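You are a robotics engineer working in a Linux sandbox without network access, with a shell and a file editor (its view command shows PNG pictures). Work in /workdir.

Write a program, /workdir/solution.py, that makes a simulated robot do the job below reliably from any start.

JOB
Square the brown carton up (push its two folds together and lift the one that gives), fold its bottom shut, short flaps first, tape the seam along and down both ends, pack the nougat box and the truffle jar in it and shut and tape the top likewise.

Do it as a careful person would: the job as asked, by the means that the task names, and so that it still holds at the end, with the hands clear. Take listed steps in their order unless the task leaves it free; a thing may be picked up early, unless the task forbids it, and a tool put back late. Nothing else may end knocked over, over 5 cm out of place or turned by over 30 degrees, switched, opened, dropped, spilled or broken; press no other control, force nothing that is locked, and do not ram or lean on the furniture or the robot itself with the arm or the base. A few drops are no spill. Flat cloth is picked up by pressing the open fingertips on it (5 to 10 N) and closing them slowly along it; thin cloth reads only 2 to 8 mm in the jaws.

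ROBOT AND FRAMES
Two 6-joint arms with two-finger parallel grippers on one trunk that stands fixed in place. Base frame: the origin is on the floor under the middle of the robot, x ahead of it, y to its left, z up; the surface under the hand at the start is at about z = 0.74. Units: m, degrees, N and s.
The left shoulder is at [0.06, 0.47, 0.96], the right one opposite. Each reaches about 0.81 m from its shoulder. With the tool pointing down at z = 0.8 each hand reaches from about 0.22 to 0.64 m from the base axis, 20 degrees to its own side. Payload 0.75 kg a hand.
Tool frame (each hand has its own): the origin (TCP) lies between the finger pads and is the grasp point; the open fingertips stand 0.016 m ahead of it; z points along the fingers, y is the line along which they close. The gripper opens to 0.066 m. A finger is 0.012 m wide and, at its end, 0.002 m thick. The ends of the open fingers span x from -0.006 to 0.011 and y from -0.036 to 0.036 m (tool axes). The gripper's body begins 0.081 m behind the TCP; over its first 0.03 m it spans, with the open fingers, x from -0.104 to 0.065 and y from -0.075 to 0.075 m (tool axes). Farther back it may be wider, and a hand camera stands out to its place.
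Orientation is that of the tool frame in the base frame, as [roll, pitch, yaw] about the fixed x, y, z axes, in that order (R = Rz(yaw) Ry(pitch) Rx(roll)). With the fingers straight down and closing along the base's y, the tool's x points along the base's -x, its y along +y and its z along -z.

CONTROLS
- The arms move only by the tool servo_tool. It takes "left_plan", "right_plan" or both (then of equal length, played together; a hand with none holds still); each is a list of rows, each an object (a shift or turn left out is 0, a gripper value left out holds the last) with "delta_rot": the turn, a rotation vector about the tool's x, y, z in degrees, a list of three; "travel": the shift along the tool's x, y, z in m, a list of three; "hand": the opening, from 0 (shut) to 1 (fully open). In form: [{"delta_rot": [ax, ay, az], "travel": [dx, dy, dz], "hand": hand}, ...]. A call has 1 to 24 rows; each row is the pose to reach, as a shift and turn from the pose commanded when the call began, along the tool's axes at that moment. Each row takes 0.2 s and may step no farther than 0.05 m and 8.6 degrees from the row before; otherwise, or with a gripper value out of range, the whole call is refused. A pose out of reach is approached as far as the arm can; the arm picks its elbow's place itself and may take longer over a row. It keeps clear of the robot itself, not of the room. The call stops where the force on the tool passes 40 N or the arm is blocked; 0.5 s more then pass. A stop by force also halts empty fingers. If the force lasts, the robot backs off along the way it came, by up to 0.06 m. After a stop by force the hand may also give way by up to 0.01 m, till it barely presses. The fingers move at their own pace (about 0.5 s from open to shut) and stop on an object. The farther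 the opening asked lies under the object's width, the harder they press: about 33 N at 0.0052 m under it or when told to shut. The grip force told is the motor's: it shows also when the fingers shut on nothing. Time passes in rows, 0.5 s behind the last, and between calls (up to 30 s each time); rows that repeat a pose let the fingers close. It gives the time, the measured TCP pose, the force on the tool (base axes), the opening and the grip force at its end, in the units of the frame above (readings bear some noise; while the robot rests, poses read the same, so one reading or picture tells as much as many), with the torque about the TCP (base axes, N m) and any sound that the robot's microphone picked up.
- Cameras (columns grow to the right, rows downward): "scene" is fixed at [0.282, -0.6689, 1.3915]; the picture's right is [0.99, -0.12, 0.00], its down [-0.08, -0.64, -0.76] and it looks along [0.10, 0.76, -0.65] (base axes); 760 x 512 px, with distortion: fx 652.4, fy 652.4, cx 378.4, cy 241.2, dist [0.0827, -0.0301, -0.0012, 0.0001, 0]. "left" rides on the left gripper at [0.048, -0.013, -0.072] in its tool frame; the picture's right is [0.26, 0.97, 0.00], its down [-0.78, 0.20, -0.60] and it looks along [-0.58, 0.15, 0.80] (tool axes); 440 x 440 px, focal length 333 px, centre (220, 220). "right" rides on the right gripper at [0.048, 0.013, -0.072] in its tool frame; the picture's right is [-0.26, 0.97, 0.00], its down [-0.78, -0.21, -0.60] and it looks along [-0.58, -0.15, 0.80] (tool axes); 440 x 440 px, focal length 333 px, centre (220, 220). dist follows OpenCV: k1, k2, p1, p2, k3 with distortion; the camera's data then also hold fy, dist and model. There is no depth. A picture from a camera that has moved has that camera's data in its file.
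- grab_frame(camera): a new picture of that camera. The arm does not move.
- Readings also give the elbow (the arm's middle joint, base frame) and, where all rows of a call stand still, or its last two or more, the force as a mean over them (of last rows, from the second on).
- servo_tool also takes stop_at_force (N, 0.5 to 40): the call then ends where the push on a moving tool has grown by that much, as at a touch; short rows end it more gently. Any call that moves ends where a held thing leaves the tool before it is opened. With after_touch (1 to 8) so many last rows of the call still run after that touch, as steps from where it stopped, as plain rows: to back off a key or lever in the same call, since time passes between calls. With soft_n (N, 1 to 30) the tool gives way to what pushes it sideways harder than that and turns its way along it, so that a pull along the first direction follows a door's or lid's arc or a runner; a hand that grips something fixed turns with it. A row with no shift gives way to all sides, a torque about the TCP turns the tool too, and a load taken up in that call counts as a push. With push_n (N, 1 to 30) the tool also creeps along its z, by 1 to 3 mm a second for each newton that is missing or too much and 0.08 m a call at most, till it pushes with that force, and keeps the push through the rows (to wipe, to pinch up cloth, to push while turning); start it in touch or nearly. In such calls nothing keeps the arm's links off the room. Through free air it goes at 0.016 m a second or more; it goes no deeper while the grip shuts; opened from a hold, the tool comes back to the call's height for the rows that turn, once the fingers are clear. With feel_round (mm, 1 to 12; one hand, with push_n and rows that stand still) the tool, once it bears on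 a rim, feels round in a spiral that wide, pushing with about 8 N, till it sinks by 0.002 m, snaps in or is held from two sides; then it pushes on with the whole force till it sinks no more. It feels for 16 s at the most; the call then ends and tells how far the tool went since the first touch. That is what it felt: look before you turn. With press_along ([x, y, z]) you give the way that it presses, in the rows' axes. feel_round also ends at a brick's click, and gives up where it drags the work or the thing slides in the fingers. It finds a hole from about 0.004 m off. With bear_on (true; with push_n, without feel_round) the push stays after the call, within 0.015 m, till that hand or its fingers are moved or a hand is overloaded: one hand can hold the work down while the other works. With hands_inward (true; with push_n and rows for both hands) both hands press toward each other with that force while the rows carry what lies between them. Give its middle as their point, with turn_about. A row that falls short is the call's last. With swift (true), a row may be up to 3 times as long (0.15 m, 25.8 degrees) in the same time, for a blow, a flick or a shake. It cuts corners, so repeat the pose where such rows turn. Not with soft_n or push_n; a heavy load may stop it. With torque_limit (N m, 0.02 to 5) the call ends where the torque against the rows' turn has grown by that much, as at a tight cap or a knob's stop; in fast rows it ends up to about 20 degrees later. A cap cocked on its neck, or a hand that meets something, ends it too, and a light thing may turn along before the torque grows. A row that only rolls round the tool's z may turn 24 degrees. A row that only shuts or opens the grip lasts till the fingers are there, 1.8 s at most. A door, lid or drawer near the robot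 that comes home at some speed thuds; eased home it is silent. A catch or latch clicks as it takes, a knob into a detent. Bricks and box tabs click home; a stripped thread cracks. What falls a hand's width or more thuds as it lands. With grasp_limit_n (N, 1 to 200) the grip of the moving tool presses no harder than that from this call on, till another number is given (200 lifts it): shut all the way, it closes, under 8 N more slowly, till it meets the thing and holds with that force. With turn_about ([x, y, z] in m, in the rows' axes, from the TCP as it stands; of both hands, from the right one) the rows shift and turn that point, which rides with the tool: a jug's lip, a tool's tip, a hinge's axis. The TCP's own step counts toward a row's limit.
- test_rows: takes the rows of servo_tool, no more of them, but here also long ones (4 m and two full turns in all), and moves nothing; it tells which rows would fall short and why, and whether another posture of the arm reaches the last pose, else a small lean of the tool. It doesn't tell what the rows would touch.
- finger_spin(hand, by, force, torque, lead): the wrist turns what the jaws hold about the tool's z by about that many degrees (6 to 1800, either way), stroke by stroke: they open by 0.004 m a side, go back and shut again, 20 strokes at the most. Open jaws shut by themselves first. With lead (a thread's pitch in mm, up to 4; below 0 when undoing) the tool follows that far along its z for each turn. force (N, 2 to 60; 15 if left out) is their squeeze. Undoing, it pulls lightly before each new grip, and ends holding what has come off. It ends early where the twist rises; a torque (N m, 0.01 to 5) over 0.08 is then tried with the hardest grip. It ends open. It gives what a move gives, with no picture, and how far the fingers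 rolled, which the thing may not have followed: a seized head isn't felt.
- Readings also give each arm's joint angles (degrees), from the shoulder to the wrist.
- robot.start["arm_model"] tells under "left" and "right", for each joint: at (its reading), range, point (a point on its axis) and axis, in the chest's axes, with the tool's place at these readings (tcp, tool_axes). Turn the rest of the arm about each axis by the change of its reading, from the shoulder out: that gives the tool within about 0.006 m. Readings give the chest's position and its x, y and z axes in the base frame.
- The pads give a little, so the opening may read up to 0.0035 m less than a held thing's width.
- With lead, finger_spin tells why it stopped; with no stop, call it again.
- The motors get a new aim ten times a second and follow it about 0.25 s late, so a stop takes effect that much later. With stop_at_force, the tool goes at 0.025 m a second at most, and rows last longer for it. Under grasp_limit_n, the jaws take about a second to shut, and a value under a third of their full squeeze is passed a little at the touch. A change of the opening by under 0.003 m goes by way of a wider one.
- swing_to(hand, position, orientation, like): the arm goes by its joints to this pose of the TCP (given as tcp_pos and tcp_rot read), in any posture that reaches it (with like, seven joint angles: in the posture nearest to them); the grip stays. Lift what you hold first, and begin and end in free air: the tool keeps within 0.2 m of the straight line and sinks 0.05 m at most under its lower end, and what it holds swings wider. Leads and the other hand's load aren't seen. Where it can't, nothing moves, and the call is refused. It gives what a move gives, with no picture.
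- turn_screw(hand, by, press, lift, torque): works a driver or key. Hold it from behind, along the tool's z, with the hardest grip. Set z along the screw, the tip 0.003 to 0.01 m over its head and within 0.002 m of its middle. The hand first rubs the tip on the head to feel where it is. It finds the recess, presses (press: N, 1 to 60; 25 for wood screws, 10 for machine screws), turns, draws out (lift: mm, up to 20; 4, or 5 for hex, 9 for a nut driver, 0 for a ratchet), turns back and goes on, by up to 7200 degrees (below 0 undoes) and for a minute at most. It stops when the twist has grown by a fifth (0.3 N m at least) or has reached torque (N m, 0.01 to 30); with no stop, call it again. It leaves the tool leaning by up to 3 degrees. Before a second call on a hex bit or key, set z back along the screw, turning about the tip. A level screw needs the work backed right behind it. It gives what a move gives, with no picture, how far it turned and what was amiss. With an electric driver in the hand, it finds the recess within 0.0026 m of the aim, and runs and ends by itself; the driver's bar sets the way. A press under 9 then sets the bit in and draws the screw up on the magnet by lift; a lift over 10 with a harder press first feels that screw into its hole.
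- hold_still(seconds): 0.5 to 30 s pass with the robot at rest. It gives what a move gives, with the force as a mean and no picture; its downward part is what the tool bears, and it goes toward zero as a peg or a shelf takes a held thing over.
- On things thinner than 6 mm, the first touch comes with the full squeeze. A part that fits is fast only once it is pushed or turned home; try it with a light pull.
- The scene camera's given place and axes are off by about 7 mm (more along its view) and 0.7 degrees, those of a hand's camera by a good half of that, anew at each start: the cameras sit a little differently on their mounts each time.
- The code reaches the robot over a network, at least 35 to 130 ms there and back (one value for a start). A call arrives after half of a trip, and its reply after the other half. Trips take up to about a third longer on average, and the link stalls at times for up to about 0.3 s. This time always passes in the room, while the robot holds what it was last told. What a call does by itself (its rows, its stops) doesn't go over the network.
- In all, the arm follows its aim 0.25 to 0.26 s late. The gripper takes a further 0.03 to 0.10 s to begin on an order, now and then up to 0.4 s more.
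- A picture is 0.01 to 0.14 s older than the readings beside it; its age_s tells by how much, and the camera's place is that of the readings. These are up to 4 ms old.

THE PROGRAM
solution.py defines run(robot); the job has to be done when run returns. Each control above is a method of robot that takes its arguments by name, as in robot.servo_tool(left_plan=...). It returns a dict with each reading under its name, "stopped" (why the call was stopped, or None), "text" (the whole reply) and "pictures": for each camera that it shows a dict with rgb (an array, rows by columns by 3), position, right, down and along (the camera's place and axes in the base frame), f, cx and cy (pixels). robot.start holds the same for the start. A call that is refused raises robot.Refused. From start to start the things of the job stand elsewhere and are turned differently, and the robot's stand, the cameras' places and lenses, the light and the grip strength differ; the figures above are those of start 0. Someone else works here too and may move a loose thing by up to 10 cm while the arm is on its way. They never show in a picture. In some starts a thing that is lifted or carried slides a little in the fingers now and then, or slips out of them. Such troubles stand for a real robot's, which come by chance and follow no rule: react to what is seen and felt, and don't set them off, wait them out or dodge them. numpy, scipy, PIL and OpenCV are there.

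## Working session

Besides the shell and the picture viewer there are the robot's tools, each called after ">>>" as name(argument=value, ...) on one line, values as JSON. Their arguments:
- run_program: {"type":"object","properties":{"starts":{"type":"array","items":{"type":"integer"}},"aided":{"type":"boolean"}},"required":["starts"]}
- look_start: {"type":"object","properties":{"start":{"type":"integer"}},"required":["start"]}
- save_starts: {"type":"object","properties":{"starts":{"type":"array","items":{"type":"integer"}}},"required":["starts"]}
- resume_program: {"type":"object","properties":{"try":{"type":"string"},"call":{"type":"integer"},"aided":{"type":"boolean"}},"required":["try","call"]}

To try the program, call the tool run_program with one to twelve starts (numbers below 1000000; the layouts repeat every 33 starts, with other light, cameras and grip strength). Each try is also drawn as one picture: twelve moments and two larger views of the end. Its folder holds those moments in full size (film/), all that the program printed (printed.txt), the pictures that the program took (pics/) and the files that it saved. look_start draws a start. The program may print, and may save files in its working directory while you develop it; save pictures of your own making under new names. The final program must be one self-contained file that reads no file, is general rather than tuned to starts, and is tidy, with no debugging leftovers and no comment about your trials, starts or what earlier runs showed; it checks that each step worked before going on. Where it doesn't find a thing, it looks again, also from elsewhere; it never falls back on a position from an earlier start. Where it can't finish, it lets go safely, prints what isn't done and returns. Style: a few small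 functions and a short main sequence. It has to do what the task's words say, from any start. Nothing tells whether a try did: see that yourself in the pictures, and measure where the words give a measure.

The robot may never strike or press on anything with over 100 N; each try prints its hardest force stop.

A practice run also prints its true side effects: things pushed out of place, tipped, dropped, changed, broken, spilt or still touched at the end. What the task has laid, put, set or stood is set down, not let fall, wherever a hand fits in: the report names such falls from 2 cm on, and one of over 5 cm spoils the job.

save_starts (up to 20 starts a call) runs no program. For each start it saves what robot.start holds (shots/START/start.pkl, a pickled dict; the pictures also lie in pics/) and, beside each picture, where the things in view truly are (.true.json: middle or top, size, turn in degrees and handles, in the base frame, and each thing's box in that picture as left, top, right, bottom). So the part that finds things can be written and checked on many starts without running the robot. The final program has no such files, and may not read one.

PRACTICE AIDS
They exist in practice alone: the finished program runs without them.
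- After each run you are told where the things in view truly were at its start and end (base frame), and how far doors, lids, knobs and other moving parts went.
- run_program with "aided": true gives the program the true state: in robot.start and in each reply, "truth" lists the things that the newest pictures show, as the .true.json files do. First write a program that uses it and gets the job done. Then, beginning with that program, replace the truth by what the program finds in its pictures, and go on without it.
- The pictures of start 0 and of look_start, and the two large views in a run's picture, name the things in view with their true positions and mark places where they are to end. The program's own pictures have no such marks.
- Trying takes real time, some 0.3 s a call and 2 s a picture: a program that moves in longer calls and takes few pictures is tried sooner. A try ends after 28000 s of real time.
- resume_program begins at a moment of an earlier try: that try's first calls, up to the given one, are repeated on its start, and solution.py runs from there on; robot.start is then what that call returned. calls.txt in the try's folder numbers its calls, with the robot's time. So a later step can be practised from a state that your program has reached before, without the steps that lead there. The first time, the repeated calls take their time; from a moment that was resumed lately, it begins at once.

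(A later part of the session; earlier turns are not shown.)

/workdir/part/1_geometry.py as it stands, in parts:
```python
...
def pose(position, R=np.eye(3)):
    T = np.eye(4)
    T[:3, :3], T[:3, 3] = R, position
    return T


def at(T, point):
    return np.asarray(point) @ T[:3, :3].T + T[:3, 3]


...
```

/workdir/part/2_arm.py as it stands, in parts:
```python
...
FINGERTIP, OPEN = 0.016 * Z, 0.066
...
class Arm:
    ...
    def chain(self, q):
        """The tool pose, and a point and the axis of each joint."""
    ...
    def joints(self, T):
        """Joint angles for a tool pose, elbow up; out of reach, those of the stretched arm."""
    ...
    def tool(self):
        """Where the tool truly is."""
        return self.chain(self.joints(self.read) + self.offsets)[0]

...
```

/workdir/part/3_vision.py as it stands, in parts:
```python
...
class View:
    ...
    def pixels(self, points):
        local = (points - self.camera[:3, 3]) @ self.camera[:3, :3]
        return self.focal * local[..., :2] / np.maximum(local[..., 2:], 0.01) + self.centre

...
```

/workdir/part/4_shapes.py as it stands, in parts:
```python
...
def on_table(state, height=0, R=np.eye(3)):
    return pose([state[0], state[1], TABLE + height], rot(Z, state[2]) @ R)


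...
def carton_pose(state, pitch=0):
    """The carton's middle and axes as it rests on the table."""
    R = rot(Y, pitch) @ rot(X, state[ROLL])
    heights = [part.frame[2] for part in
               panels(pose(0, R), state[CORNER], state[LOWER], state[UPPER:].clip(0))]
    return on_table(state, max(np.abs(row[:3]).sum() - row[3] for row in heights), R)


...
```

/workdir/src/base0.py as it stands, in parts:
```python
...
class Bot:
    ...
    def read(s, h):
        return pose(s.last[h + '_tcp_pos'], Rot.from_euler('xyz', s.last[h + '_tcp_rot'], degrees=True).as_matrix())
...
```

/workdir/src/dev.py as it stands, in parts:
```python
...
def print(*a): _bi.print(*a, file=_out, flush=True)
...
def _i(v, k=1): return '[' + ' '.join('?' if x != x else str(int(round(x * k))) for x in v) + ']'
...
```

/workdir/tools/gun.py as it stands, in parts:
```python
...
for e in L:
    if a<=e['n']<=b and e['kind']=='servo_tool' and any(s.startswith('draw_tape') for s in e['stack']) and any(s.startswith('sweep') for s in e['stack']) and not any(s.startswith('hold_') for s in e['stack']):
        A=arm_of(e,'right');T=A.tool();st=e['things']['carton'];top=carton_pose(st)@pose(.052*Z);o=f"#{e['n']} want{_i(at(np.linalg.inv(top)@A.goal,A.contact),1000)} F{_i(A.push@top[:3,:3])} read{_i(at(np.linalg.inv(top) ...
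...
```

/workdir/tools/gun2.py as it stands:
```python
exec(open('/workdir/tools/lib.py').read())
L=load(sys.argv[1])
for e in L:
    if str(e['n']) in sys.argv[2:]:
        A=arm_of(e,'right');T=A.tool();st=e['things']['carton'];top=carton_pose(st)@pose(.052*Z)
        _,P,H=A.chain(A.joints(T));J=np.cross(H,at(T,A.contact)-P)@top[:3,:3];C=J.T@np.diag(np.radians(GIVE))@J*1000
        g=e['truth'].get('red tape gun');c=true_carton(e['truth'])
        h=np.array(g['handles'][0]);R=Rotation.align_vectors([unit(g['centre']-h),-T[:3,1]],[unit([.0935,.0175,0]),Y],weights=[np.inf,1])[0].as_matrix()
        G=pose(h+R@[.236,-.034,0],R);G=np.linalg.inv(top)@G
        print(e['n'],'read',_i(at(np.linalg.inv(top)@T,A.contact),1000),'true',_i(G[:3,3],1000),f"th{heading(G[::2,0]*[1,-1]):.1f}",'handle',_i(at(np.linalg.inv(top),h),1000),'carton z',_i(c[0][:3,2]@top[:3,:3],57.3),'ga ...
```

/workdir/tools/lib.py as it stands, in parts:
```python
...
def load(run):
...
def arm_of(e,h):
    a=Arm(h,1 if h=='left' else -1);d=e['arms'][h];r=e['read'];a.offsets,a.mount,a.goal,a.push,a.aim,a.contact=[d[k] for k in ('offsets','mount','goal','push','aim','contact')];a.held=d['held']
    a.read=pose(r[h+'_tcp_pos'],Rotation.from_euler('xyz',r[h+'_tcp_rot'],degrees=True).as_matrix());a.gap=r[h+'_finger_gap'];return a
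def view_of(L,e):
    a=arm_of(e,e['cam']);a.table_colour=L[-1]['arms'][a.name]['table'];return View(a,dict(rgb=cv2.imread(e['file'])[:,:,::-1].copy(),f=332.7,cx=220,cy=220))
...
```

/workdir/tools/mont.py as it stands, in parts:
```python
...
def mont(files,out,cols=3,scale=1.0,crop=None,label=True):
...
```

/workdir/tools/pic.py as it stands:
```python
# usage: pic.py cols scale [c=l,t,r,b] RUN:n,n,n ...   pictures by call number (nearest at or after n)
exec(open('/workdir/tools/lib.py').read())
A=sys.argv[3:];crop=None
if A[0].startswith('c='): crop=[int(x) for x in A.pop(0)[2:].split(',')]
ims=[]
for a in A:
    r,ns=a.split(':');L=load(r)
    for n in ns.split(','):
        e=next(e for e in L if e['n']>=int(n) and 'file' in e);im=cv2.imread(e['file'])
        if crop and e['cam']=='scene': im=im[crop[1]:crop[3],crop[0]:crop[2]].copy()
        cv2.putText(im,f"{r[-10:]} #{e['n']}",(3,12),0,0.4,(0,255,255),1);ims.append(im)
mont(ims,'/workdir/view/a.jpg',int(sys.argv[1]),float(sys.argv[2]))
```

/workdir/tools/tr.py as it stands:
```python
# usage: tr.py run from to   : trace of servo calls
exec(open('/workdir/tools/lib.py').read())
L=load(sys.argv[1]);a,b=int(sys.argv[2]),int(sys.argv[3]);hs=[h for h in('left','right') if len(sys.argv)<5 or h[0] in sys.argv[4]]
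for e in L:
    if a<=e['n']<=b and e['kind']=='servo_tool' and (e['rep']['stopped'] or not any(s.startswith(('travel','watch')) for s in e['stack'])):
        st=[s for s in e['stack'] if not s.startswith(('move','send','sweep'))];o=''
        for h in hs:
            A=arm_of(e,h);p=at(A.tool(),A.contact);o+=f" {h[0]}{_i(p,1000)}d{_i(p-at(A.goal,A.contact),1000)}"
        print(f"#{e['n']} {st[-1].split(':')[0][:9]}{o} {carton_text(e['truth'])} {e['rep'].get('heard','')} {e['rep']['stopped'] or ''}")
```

View /workdir/view/a.jpg

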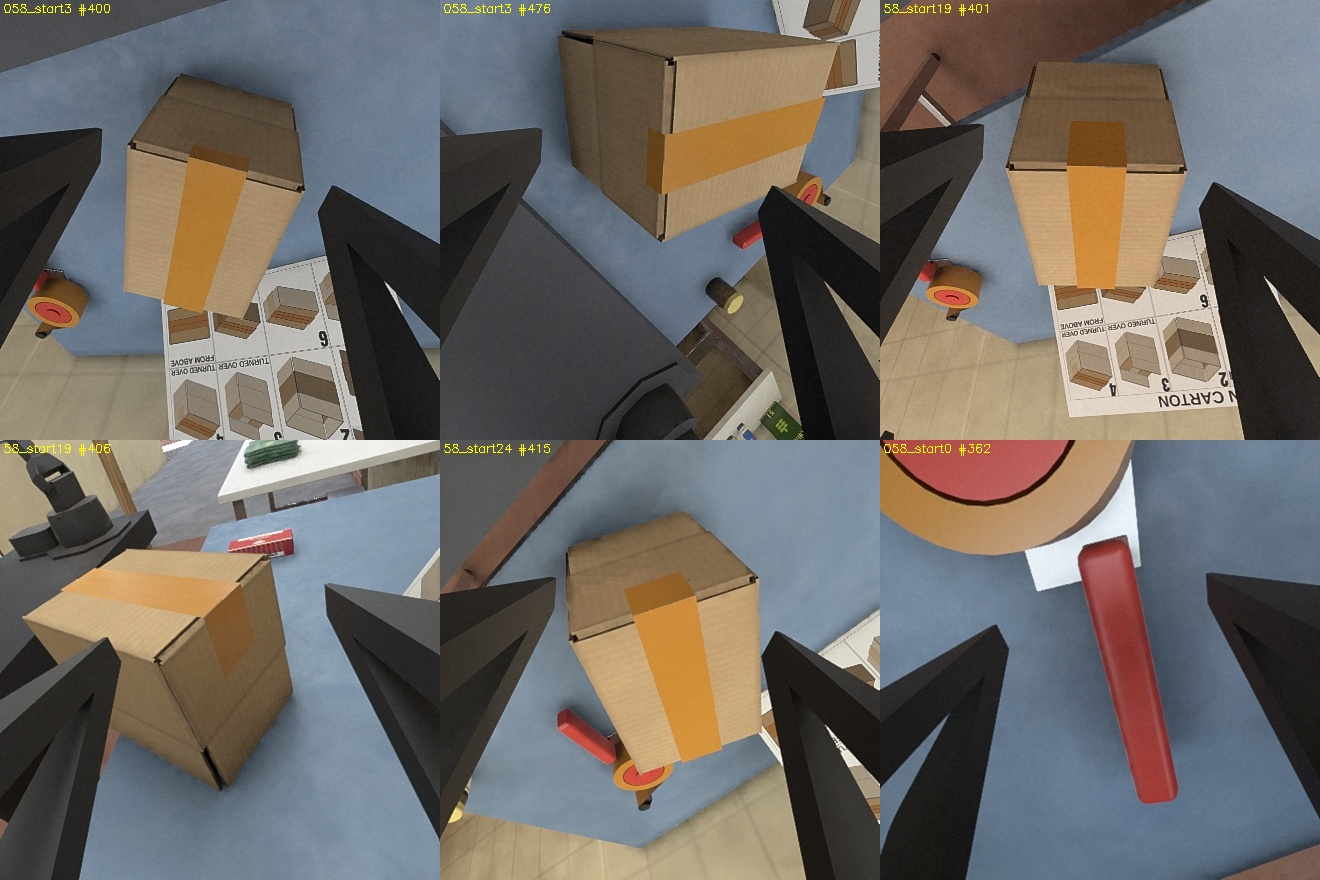

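```bash
cd /workdir && sed -i "s/s.startswith('sweep')/s.startswith('roll')/" tools/gun.py && for r in 058_start3 058_start24 058_start19; do python3 tools/gun.py $r 0 420 | cut -c1-190; echo; done; grep -i -n "tape" runs/058_start3/*.txt | grep -v "^runs/058_start3/out.txt" | head -5; ls runs/058_start3
```

```text
#369 want[115 0 -6] F[0 0 0] read[96 4 -8] true[113 6 -7] th95 beta21 C[-3 0 0] h-0 [90 90 2 1] rip 
#370 want[115 0 -6] F[0 0 0] read[115 1 -6] true[119 4 -2] th97 beta21 C[-3 0 0] h-0 [90 90 2 1]  
#371 want[30 0 12] F[-1 0 -6] read[41 -1 5] true[43 3 11] th72 beta22 C[-3 0 0] h-0 [90 90 1 1] rip, rip 
#372 want[30 0 12] F[-1 0 -6] read[21 -1 5] true[22 2 11] th71 beta22 C[-3 0 0] h-0 [90 90 1 1] rip 
#378 want[-145 0 -47] F[0 0 0] read[-74 -2 5] true[-77 0 10] th46 beta22 C[-3 0 0] h-0 [90 90 1 1] rip, rip, rip, rip 
#379 want[-145 0 -47] F[0 0 0] read[-113 7 -15] true[-115 -1 -10] th31 beta19 C[-3 0 0] h-0 [90 90 2 0] rip, rip 
#380 want[-145 0 -47] F[0 0 0] read[-129 10 -23] true[-116 0 -8] th45 beta19 C[-3 0 0] h0 [90 90 1 1]  
#381 want[-145 0 60] F[0 0 0] read[-147 1 59] true[-154 -5 62] th58 beta20 C[-3 0 0] h0 [90 90 1 1]  

#384 want[115 0 -6] F[0 0 0] read[98 4 -6] true[114 3 -11] th94 beta52 C[4 0 0] h0 [90 90 1 1] rip, rip 
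#385 want[115 0 -6] F[0 0 0] read[117 4 -4] true[117 4 -5] th97 beta53 C[4 0 0] h0 [90 90 1 1]  
#386 want[30 0 12] F[-1 0 -6] read[45 1 12] true[46 0 10] th71 beta52 C[4 0 0] h0 [90 90 1 1] rip, rip 
#387 want[30 0 12] F[-1 0 -6] read[27 -2 11] true[26 -2 10] th70 beta53 C[4 0 0] h0 [90 90 1 1] rip 
#393 want[-145 0 -47] F[0 0 0] read[-71 0 9] true[-66 -1 10] th44 beta53 C[4 0 0] h0 [90 90 1 1] rip, rip, rip 
#394 want[-145 0 -47] F[0 0 0] read[-101 1 -51] true[-118 -2 -66] th43 beta52 C[5 0 0] h1 [90 90 1 1] rip, rip, rip 
#395 want[-145 0 -47] F[0 0 0] read[-149 1 -49] true[-167 3 -58] th62 beta53 C[5 0 0] h1 [90 90 1 1] snap 
#396 want[-145 0 60] F[0 0 0] read[-147 0 60] true[-167 1 52] th62 beta53 C[5 0 0] h1 [90 90 1 1]  

#369 want[115 0 -6] F[0 0 0] read[102 3 -9] true[113 -3 -12] th95 beta34 C[-3 5 0] h1 [90 90 0 1] rip, rip 
#370 want[115 0 -6] F[0 0 0] read[116 3 -6] true[118 -3 -7] th96 beta34 C[-3 5 0] h1 [90 90 0 1]  
#371 want[30 0 12] F[-1 0 -6] read[44 0 11] true[47 -6 11] th71 beta34 C[-3 5 0] h1 [90 90 0 1] rip, rip 
#372 want[30 0 12] F[-1 0 -6] read[28 1 11] true[32 -5 11] th68 beta34 C[-3 5 0] h1 [90 90 0 1] rip 
#378 want[-145 0 -47] F[0 0 0] read[-72 -2 9] true[-70 -7 10] th44 beta34 C[-3 4 0] h1 [90 90 0 1] rip, rip, rip 
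#379 want[-145 0 -47] F[0 0 0] read[-107 0 -49] true[-118 -5 -59] th44 beta34 C[-3 4 0] h1 [90 90 0 1] rip, rip, rip 
#380 want[-145 0 -47] F[0 0 0] read[-149 1 -48] true[-162 -1 -53] th61 beta35 C[-3 4 0] h1 [90 90 0 1] snap 
#381 want[-145 0 60] F[0 0 0] read[-148 1 57] true[-159 -3 51] th60 beta34 C[-3 4 0] h1 [90 90 0 1]  

calls.txt
ckpt1.pkl
ckpt10.pkl
ckpt2.pkl
ckpt3.pkl
ckpt4.pkl
ckpt5.pkl
ckpt6.pkl
ckpt7.pkl
ckpt8.pkl
ckpt9.pkl
film
film.png
key1.pkl
key10.pkl
key2.pkl
key3.pkl
key4.pkl
key5.pkl
key6.pkl
key7.pkl
key8.pkl
key9.pkl
log.pkl
out.txt
pics
printed.txt
solution.py
```

```bash
cd /workdir && cat > /tmp/a.py <<'E'
exec(open('/workdir/tools/lib.py').read())
for r,a,b in (('058_start3',378,381),('058_start19',378,381)):
  for e in load(r):
    if a<=e['n']<=b:
        p=e['rep'];A=arm_of(e,'right');print(e['n'],p['t'],p['right_contact_force'],p['right_wrist_torque'],p['right_joint angles'],A.joints(A.aim).round(),p['right_tcp_pos'])
E
python3 /tmp/a.py; python3 tools/gun.py 058_start3 440 540 | cut -c1-150 | grep "want\[-145"; ls runs/058_start3/film
```

```text
378 799.8 [1.0, -8.9, -0.1] [-0.29, -0.18, 0.17] [89.7, 10.4, 0.0, 100.4, -94.0, 39.6, 61.0] [ 90.  10. 100. -94.  40.  63.] [0.1897, 0.0696, 1.0913]
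379 805.3 [-8.7, 11.5, 4.0] [-0.12, -0.32, -0.11] [99.5, 22.7, 0.0, 97.0, -104.3, 52.2, 63.1] [  95.   22.   97. -103.   53.   65.] [0.1191, 0.1042, 1.0384]
380 808.5 [1.1, -7.5, 4.0] [-0.24, -0.84, 0.21] [93.5, 14.7, 0.0, 98.5, -96.9, 40.8, 70.5] [ 94.  15.  98. -95.  41.  74.] [0.1556, 0.0916, 1.0723]
381 811.9 [0.2, 3.2, -9.2] [0.18, 0.12, 0.23] [93.7, 10.2, 0.0, 85.4, -73.7, 43.4, 47.0] [ 94.   8.  84. -74.  43.  46.] [0.1556, 0.0887, 1.1627]
378 769.3 [0.1, -10.1, -0.1] [-0.34, -0.49, 0.22] [85.4, 14.9, 0.0, 89.5, -71.1, 47.4, 37.4] [ 86.  15.  89. -71.  47.  40.] [0.2425, 0.0614, 1.0803]
379 774.7 [-5.8, 15.6, -6.8] [0.4, 0.47, 0.02] [92.0, 25.5, 0.0, 89.1, -81.5, 54.8, 50.3] [ 90.  23.  89. -82.  55.  47.] [0.2015, 0.0856, 1.0108]
380 777.7 [0.7, -11.1, -5.3] [0.15, 0.12, 0.25] [88.3, 18.3, 0.0, 88.9, -67.7, 45.1, 48.5] [ 88.  17.  88. -69.  45.  48.] [0.2072, 0.0818, 1.0448]
381 781.1 [0.1, 0.4, -10.1] [0.24, 0.14, 0.16] [88.3, 15.3, 0.0, 73.0, -53.4, 53.9, 26.6] [ 88.  13.  72. -54.  54.  25.] [0.2059, 0.0832, 1.1494]
#454 want[-145 0 -47] F[0 0 0] read[-73 -1 5] true[-73 -4 11] th45 beta21 C[-3 1 0] h0 [90 90 1 1] rip, rip, rip 
#455 want[-145 0 -47] F[0 0 0] read[-112 7 -15] true[-117 -4 -12] th32 beta19 C[-3 0 0] h0 [90 90 2 0] rip, rip 
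#456 want[-145 0 -47] F[0 0 0] read[-129 9 -24] true[-117 -4 -8] th45 beta19 C[-2 2 0] h0 [90 90 0 2]  
#457 want[-145 0 60] F[0 0 0] read[-148 1 58] true[-152 -7 62] th57 beta20 C[-2 2 0] h0 [90 90 0 2]  
#531 want[-145 0 -47] F[0 0 0] read[-74 -2 5] true[-76 -6 10] th46 beta22 C[-3 1 0] h-0 [90 90 0 2] rip, rip, rip 
#532 want[-145 0 -47] F[0 0 0] read[-112 7 -15] true[-116 -5 -12] th32 beta19 C[-3 1 0] h-0 [90 90 1 1] rip, rip 
#533 want[-145 0 -47] F[0 0 0] read[-127 9 -23] true[-116 -6 -8] th45 beta19 C[-2 3 0] h-1 [90 90 -1 3]  
#534 want[-145 0 60] F[0 0 0] read[-149 1 58] true[-155 -8 62] th58 beta21 C[-2 3 0] h-1 [90 90 -1 3]  
00_0s.png
01_37s.png
02_79s.png
03_131s.png
04_188s.png
05_306s.png
06_426s.png
07_611s.png
08_800s.png
09_988s.png
10_1167s.png
11_1267s.png
```

```bash
cd /workdir && cat > /tmp/a.py <<'E'
exec(open('/workdir/tools/lib.py').read())
for r,a,b in (('058_start3',360,400),('058_start19',360,400)):
  print([(e['n'],e['rep'].get('heard')) for e in load(r) if a<=e['n']<=b and e['rep'].get('heard')])
  e=[e for e in load(r) if e['n']==400][0];print({k:v for k,v in e['truth'].items() if 'carton' not in k and 'tape' in k})
E
python3 /tmp/a.py; cat runs/058_start3/printed.txt | head -20; ls view | head -50; ls notes* *.md 2>/dev/null
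```

```text
[(369, 'rip'), (371, 'rip, rip'), (372, 'rip'), (378, 'rip, rip, rip, rip'), (379, 'rip, rip'), (386, 'snap')]
{}
[(369, 'rip, rip'), (371, 'rip, rip'), (372, 'rip'), (378, 'rip, rip, rip'), (379, 'rip, rip, rip'), (380, 'snap')]
{}
a.jpg
b.jpg
```

View /workdir/runs/058_start3/film/08_800s.png

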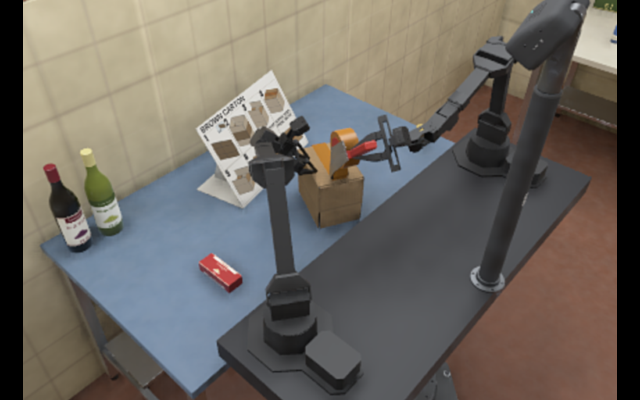

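```bash
cd /workdir && cat > /tmp/a.py <<'E'
exec(open('/workdir/tools/lib.py').read())
ims=[]
for r in ('058_start3','058_start19'):
    L=load(r)
    e=[e for e in L if any(f[0]=='tape gun' for f in e.get('fits',[])) and any(s.startswith('take_gun') for s in e['stack'])][0]
    v=view_of(e);st=e['fits'][0][2];G=on_table(st,.029)
    for zz in (0.025,-0.025):
        g=np.mgrid[-.09:.05:700j,.08:-.05:650j].T
        P=at(G,np.dstack([g,np.full(g.shape[:2],zz)]))
        im=np.uint8(cv2.remap(v.rgb,np.float32(v.pixels(P)),None,cv2.INTER_CUBIC).clip(0,255))[...,::-1].copy()
        cv2.circle(im,(450,400),60,(0,255,0),1);cv2.line(im,(0,400),(700,400),(0,255,0),1);ims.append(im)
mont(ims,'/workdir/view/a.jpg',2,.7)
E
python3 /tmp/a.py
```

```text
Traceback (most recent call last):
  File "/tmp/a.py", line 6, in <module>
    v=view_of(e);st=e['fits'][0][2];G=on_table(st,.029)
TypeError: view_of() missing 1 required positional argument: 'e'
```

View /workdir/view/a.jpg

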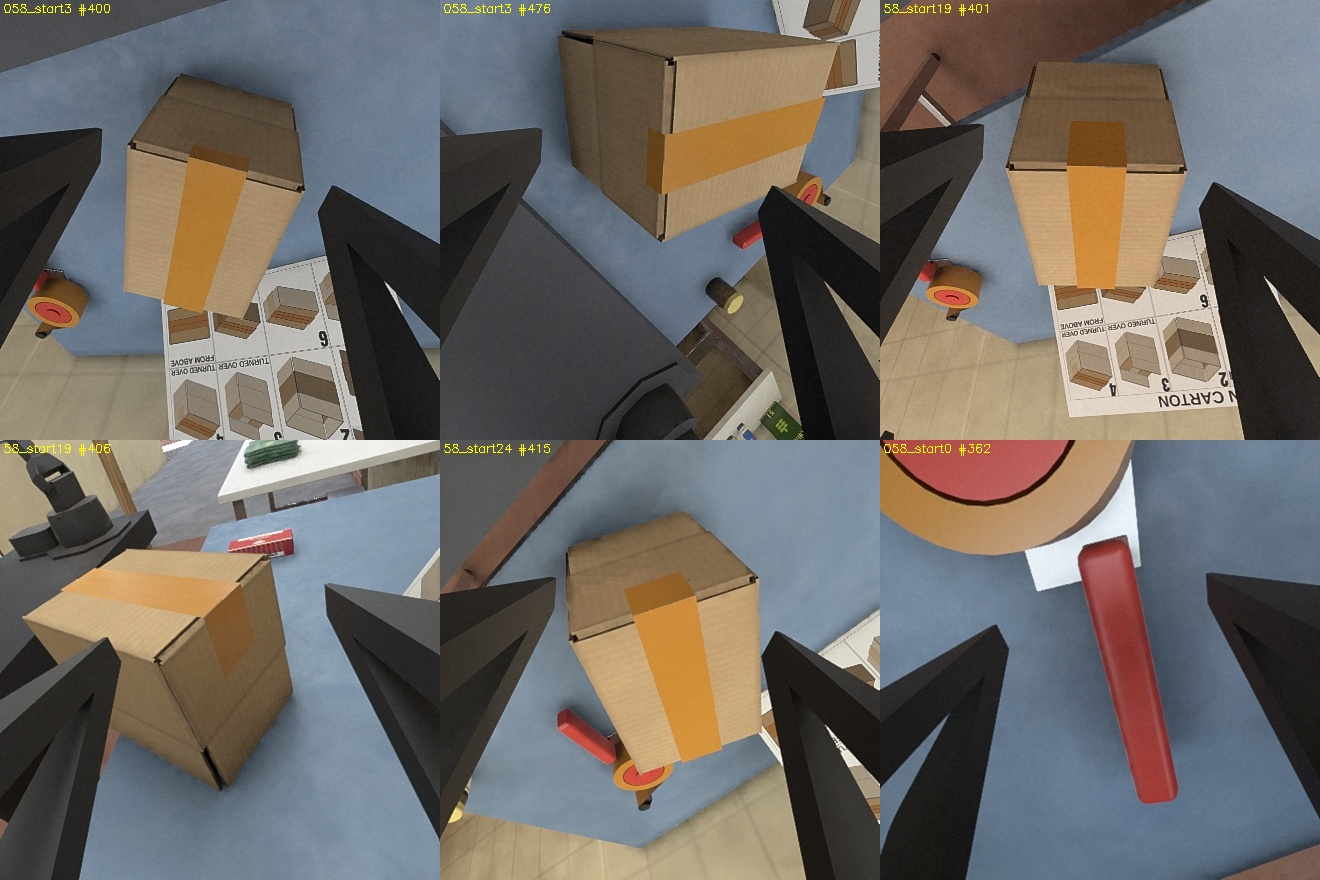

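```bash
cd /workdir && cat tools/lib.py tools/ed.py tools/mk.sh; sed -i 's/view_of(e)/view_of(L,e)/' /tmp/a.py && python3 /tmp/a.py
```

```text
import glob,pickle,time,sys,os
exec(''.join(open(f).read() for f in sorted(glob.glob('/workdir/part/*.py'))))
_d=open('/workdir/src/dev.py').read();exec(_d[_d.index('def _things'):_d.index('class Spy')])
np.set_printoptions(precision=3,suppress=True,linewidth=200)
sys.path.insert(0,'/workdir/tools');from mont import mont
SH={s.name:s for s in (FLAT,CARTON,NOUGAT,JAR,GUN)}
PAL=np.uint8([[200,120,60],[220,220,220],[150,190,190],[70,130,190],[90,60,150],[0,120,255],[0,255,255],[0,0,255],[0,200,0],[0,0,0]])
def load(run):
    run=glob.glob(f'/workdir/runs/*{run}')[0];L=pickle.load(open(run+'/log.pkl','rb'));G=[e for e in L if e['kind']=='grab_frame']
    P=sorted(glob.glob(run+'/pics/*.png'),key=lambda f:int(os.path.basename(f).split('_')[0]))[-len(G):]
    for e,f in zip(G,P): assert f.endswith(e['cam']+'.png'),(f,e['cam'],len(G),len(P));e['file']=f
    last=None
    for e in L:
        if 'left_tcp_pos' in e['rep']: last=e['rep']
        e['read']=last
    return L
def arm_of(e,h):
    a=Arm(h,1 if h=='left' else -1);d=e['arms'][h];r=e['read'];a.offsets,a.mount,a.goal,a.push,a.aim,a.contact=[d[k] for k in ('offsets','mount','goal','push','aim','contact')];a.held=d['held']
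    a.read=pose(r[h+'_tcp_pos'],Rotation.from_euler('xyz',r[h+'_tcp_rot'],degrees=True).as_matrix());a.gap=r[h+'_finger_gap'];return a
def view_of(L,e):
    a=arm_of(e,e['cam']);a.table_colour=L[-1]['arms'][a.name]['table'];return View(a,dict(rgb=cv2.imread(e['file'])[:,:,::-1].copy(),f=332.7,cx=220,cy=220))
def views_at(L,n,k): return [view_of(L,e) for e in [e for e in L if e['n']<=n and e['cam'] in ('left','right')][-k:]]
def draw(v,parts=None,classes=False):
    im=np.ascontiguousarray(PAL[v.colours] if classes else np.uint8(v.rgb[:,:,::-1]))
    if parts:
        for p in outline(v,parts)[2]:
            if np.abs(p).max()<1e4: cv2.circle(im,(int(round(p[0])),int(round(p[1]))),1,(0,255,0),-1)
    return im
import glob
def sub(old,new,count=1):
    hits=[f for f in sorted(glob.glob('/workdir/part/*.py')+['/workdir/src/dev.py']) if old in open(f).read()]
    assert len(hits)==1,(old,hits)
    s=open(hits[0]).read();assert s.count(old)==count,(old,s.count(old));open(hits[0],'w').write(s.replace(old,new))
def put(text):
    """replace the top-level function or method that text begins with"""
    import re
    text=text.strip('\n');head=text.split('(')[0]+'(';ind=len(head)-len(head.lstrip())
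    hits=[f for f in sorted(glob.glob('/workdir/part/*.py')) if '\n'+head in open(f).read()];assert len(hits)==1,(head,hits)
    s=open(hits[0]).read();a=s.index('\n'+head)+1;m=re.compile(r'\n+(?= {0,%d}\S)|\n+\Z'%ind).search(s,a)
    open(hits[0],'w').write(s[:a]+text+s[m.start():])
def cut(name):
    import re
    head='def '+name+'('
    hits=[f for f in sorted(glob.glob('/workdir/part/*.py')) if '\n'+head in open(f).read()];assert len(hits)==1,(head,hits)
    s=open(hits[0]).read();a=s.index('\n'+head)+1;m=re.compile(r'\n+(?=\S)|\n+\Z').search(s,a)
    open(hits[0],'w').write((s[:a]+s[m.end():]).rstrip('\n')+'\n')
#!/bin/bash
# usage: mk.sh "dict(last=3,snap=['square'])"  |  mk.sh final
cd /workdir; cat part/*.py > solution.py
if [ "$1" != final ]; then echo "DEV = ${1:-dict()}" >> solution.py; cat src/dev.py >> solution.py; fi
python3 -m py_compile solution.py && wc -l solution.py; date +%T
```

View /workdir/view/a.jpg

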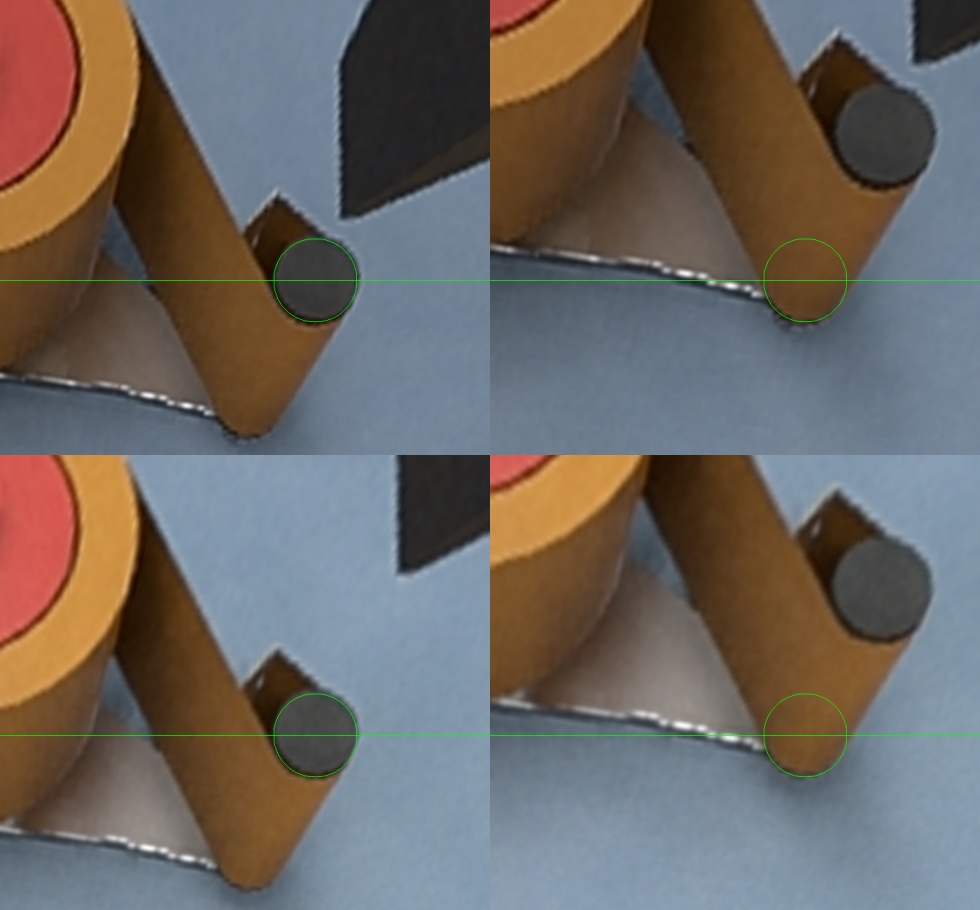

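```bash
cd /workdir; cat > /tmp/a.py <<'E'
exec(open('/workdir/tools/lib.py').read())
for r,a,b in (('058_start3',378,381),('058_start19',378,381)):
  for e in load(r):
    if a<=e['n']<=b:
        A=arm_of(e,'right');st=e['things']['carton'];top=np.linalg.inv(carton_pose(st)@pose(.052*Z))
        T=A.chain(A.joints(A.aim)+A.offsets)[0]
        print(e['n'],'aim',_i(at(top@T,A.contact),1000),'read',_i(at(top@A.tool(),A.contact),1000),'tcp aim',_i(at(top@T,0*Z),1000),'tcp',_i(at(top@A.tool(),0*Z),1000),'wrist',_i(at(A.tool(),-.2*Z),1000), 'left',_i(at(top@arm_of(e,'left').tool(),FINGERTIP),1000))
E
python3 /tmp/a.py; python3 tools/gun2.py 058_start3 379 380;python3 tools/gun2.py 058_start19 379 380
```

```text
378 aim [-83 3 9] read [-74 -2 5] tcp aim [-188 -1 180] tcp [-186 -2 171] wrist [70 -77 1137] left [-1 53 6]
379 aim [-77 4 -18] read [-113 7 -15] tcp aim [-221 6 122] tcp [-263 -3 118] wrist [-2 -44 1064] left [-1 53 6]
380 aim [-147 9 -30] read [-129 10 -23] tcp aim [-229 2 152] tcp [-226 2 152] wrist [44 -61 1116] left [-1 53 6]
381 aim [-144 6 93] read [-147 1 59] tcp aim [-225 -6 276] tcp [-228 0 242] wrist [42 -60 1214] left [-1 53 6]
378 aim [-86 3 9] read [-72 -2 9] tcp aim [-194 -7 176] tcp [-190 -8 169] wrist [93 -45 1158] left [-2 53 6]
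379 aim [-74 2 -16] read [-107 0 -49] tcp aim [-213 -3 126] tcp [-239 -6 100] wrist [42 -15 1079] left [-2 53 6]
380 aim [-147 9 -30] read [-149 1 -48] tcp aim [-230 -5 150] tcp [-231 -7 133] wrist [71 -33 1136] left [-2 53 6]
381 aim [-144 6 92] read [-148 1 57] tcp aim [-226 -12 272] tcp [-231 -7 238] wrist [71 -32 1240] left [-2 53 6]
379 read [-113 7 -15] true [-118 -2 -10] th30.9 handle [-303 -7 141] carton z [0 0 57] gap 0.0217 C [ 5.9  1.2  3.9 -0.1] dq [-4.  -1.   0.3  1.6  0.3  1.4] [391 26 919]
380 read [-129 10 -23] true [-119 -2 -8] th45.2 handle [-261 0 184] carton z [0 0 57] gap 0.0229 C [7.1 1.2 3.  0.3] dq [ 0.4  0.2 -0.7  1.5  0.2  3.7] [391 26 919]
379 read [-107 0 -49] true [-123 -4 -59] th43.7 handle [-270 -6 129] carton z [0 0 57] gap 0.0223 C [ 6.4  1.2  3.5 -0.5] dq [-2.4 -2.3 -0.3 -0.7  0.7 -3.6] [437 29 919]
380 read [-149 1 -48] true [-166 -1 -54] th60.6 handle [-253 -8 169] carton z [0 0 57] gap 0.0223 C [ 7.4  1.   2.8 -0. ] dq [-0.  -0.7 -1.2 -1.   0.3 -0.5] [437 29 919]
```

```bash
cd /workdir && for s in 19 24; do sed -n '/DONE 12/,$p' runs/058_start$s/out.txt | head -9 | cut -c1-170; done; python3 tools/tr.py 058_start19 472 500 l | cut -c1-150
```

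```text
DONE 12 spreading the long flaps call=471 t=1015 C[397 -20 792] h158 up180 a89 B[90 90 90 90] T[-63 0 -62 0]
#477 carton [400 -25] [-23 0 91 90 -63 0 -61 0] s=0.97 (1s) | C[397 -20 792] h158 up180 a89 B[90 90 90 90] T[-63 0 -62 0]
#477 carton [400 -25] [-23 0 91 90 -63 0 -61 0] s=0.97 (0s) | C[397 -20 792] h158 up180 a89 B[90 90 90 90] T[-63 0 -62 0]
#481 nougat box [482 389] [-1 0] s=0.96 (0s) | err [7 -8] yaw 0.0 tilt 0 z 0.757
#486 nougat box [482 391] [0 0] s=0.98 (0s) | err [7 -6] yaw 0.0 tilt 0 z 0.757
#497 nougat box [384 -51] [157 0] s=0.79 (0s) | err [1 -4] yaw -22.0 tilt 0 z 0.764
#500 nougat box [385 -51] [158 0] s=0.83 (0s) | err [2 -4] yaw -22.0 tilt 0 z 0.764
While packing the nougat box: the nougat box is no longer where it was.
#514 carton [395 -30] [-20 0 91 90 -63 0 -61 -1] s=0.93 (1s) | C[392 -25 792] h160 up180 a89 B[90 90 90 90] T[-63 0 -62 0]
DONE 12 spreading the long flaps call=485 t=1102 C[364 -21 792] h158 up180 a90 B[90 90 90 90] T[-65 0 -61 0]
#491 carton [360 -22] [-22 0 90 90 -65 0 -61 1] s=0.98 (0s) | C[364 -21 792] h158 up180 a90 B[90 90 90 90] T[-65 0 -61 0]
#491 carton [360 -22] [-22 0 90 90 -65 0 -61 1] s=0.98 (1s) | C[364 -21 792] h158 up180 a90 B[90 90 90 90] T[-65 0 -61 0]
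#495 nougat box [392 420] [0 0] s=0.98 (0s) | err [-1 -1] yaw 180.0 tilt 0 z 0.757
#500 nougat box [390 420] [0 0] s=0.99 (0s) | err [-3 -1] yaw 180.0 tilt 0 z 0.757
#511 nougat box [345 -51] [157 0] s=0.78 (0s) | err [-6 -1] yaw 157.0 tilt 0 z 0.764
#515 nougat box [341 -53] [162 0] s=0.72 (0s) | err [-10 -3] yaw 157.0 tilt 0 z 0.764
#521 nougat box [344 -58] [159 0] s=0.75 (0s) | err [-7 -8] yaw 157.0 tilt 0 z 0.764
#525 nougat box [350 -55] [155 0] s=0.76 (0s) | err [-1 -5] yaw 157.0 tilt 0 z 0.764
#482 grip l[413 567 976]d[1 -1 -1] C[397 -20 792] h158 up180 a89 B[90 90 90 90] T[-63 0 -62 0]  
#487 close_on l[485 391 752]d[0 0 0] C[397 -20 792] h158 up180 a89 B[90 90 90 90] T[-63 0 -62 0]  
#488 grip l[485 392 752]d[0 0 0] C[397 -20 792] h158 up180 a89 B[90 90 90 90] T[-63 0 -62 0]  
#489 lift l[485 391 872]d[0 -1 0] C[397 -20 792] h158 up180 a89 B[90 90 90 90] T[-63 0 -62 0]  
#492 set_down l[393 -53 772]d[1 0 0] C[396 -21 792] h158 up180 a89 B[90 90 90 90] T[-63 0 -62 0]  
#493 set_down l[391 -51 759]d[-1 2 -3] C[396 -21 792] h158 up180 a89 B[90 90 90 90] T[-63 0 -62 0]  
#494 grip l[391 -50 758]d[-1 3 -4] C[392 -25 792] h160 up180 a89 B[90 90 90 90] T[-63 0 -62 0]  
#495 let_go l[391 -54 933]d[-1 -2 1] C[392 -25 792] h160 up180 a89 B[90 90 90 90] T[-63 0 -62 0]  
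```

```bash
cd /workdir && python3 tools/pic.py 4 0.75 058_start19:497,500 058_start24:511,515
```

```text
(no output)
```

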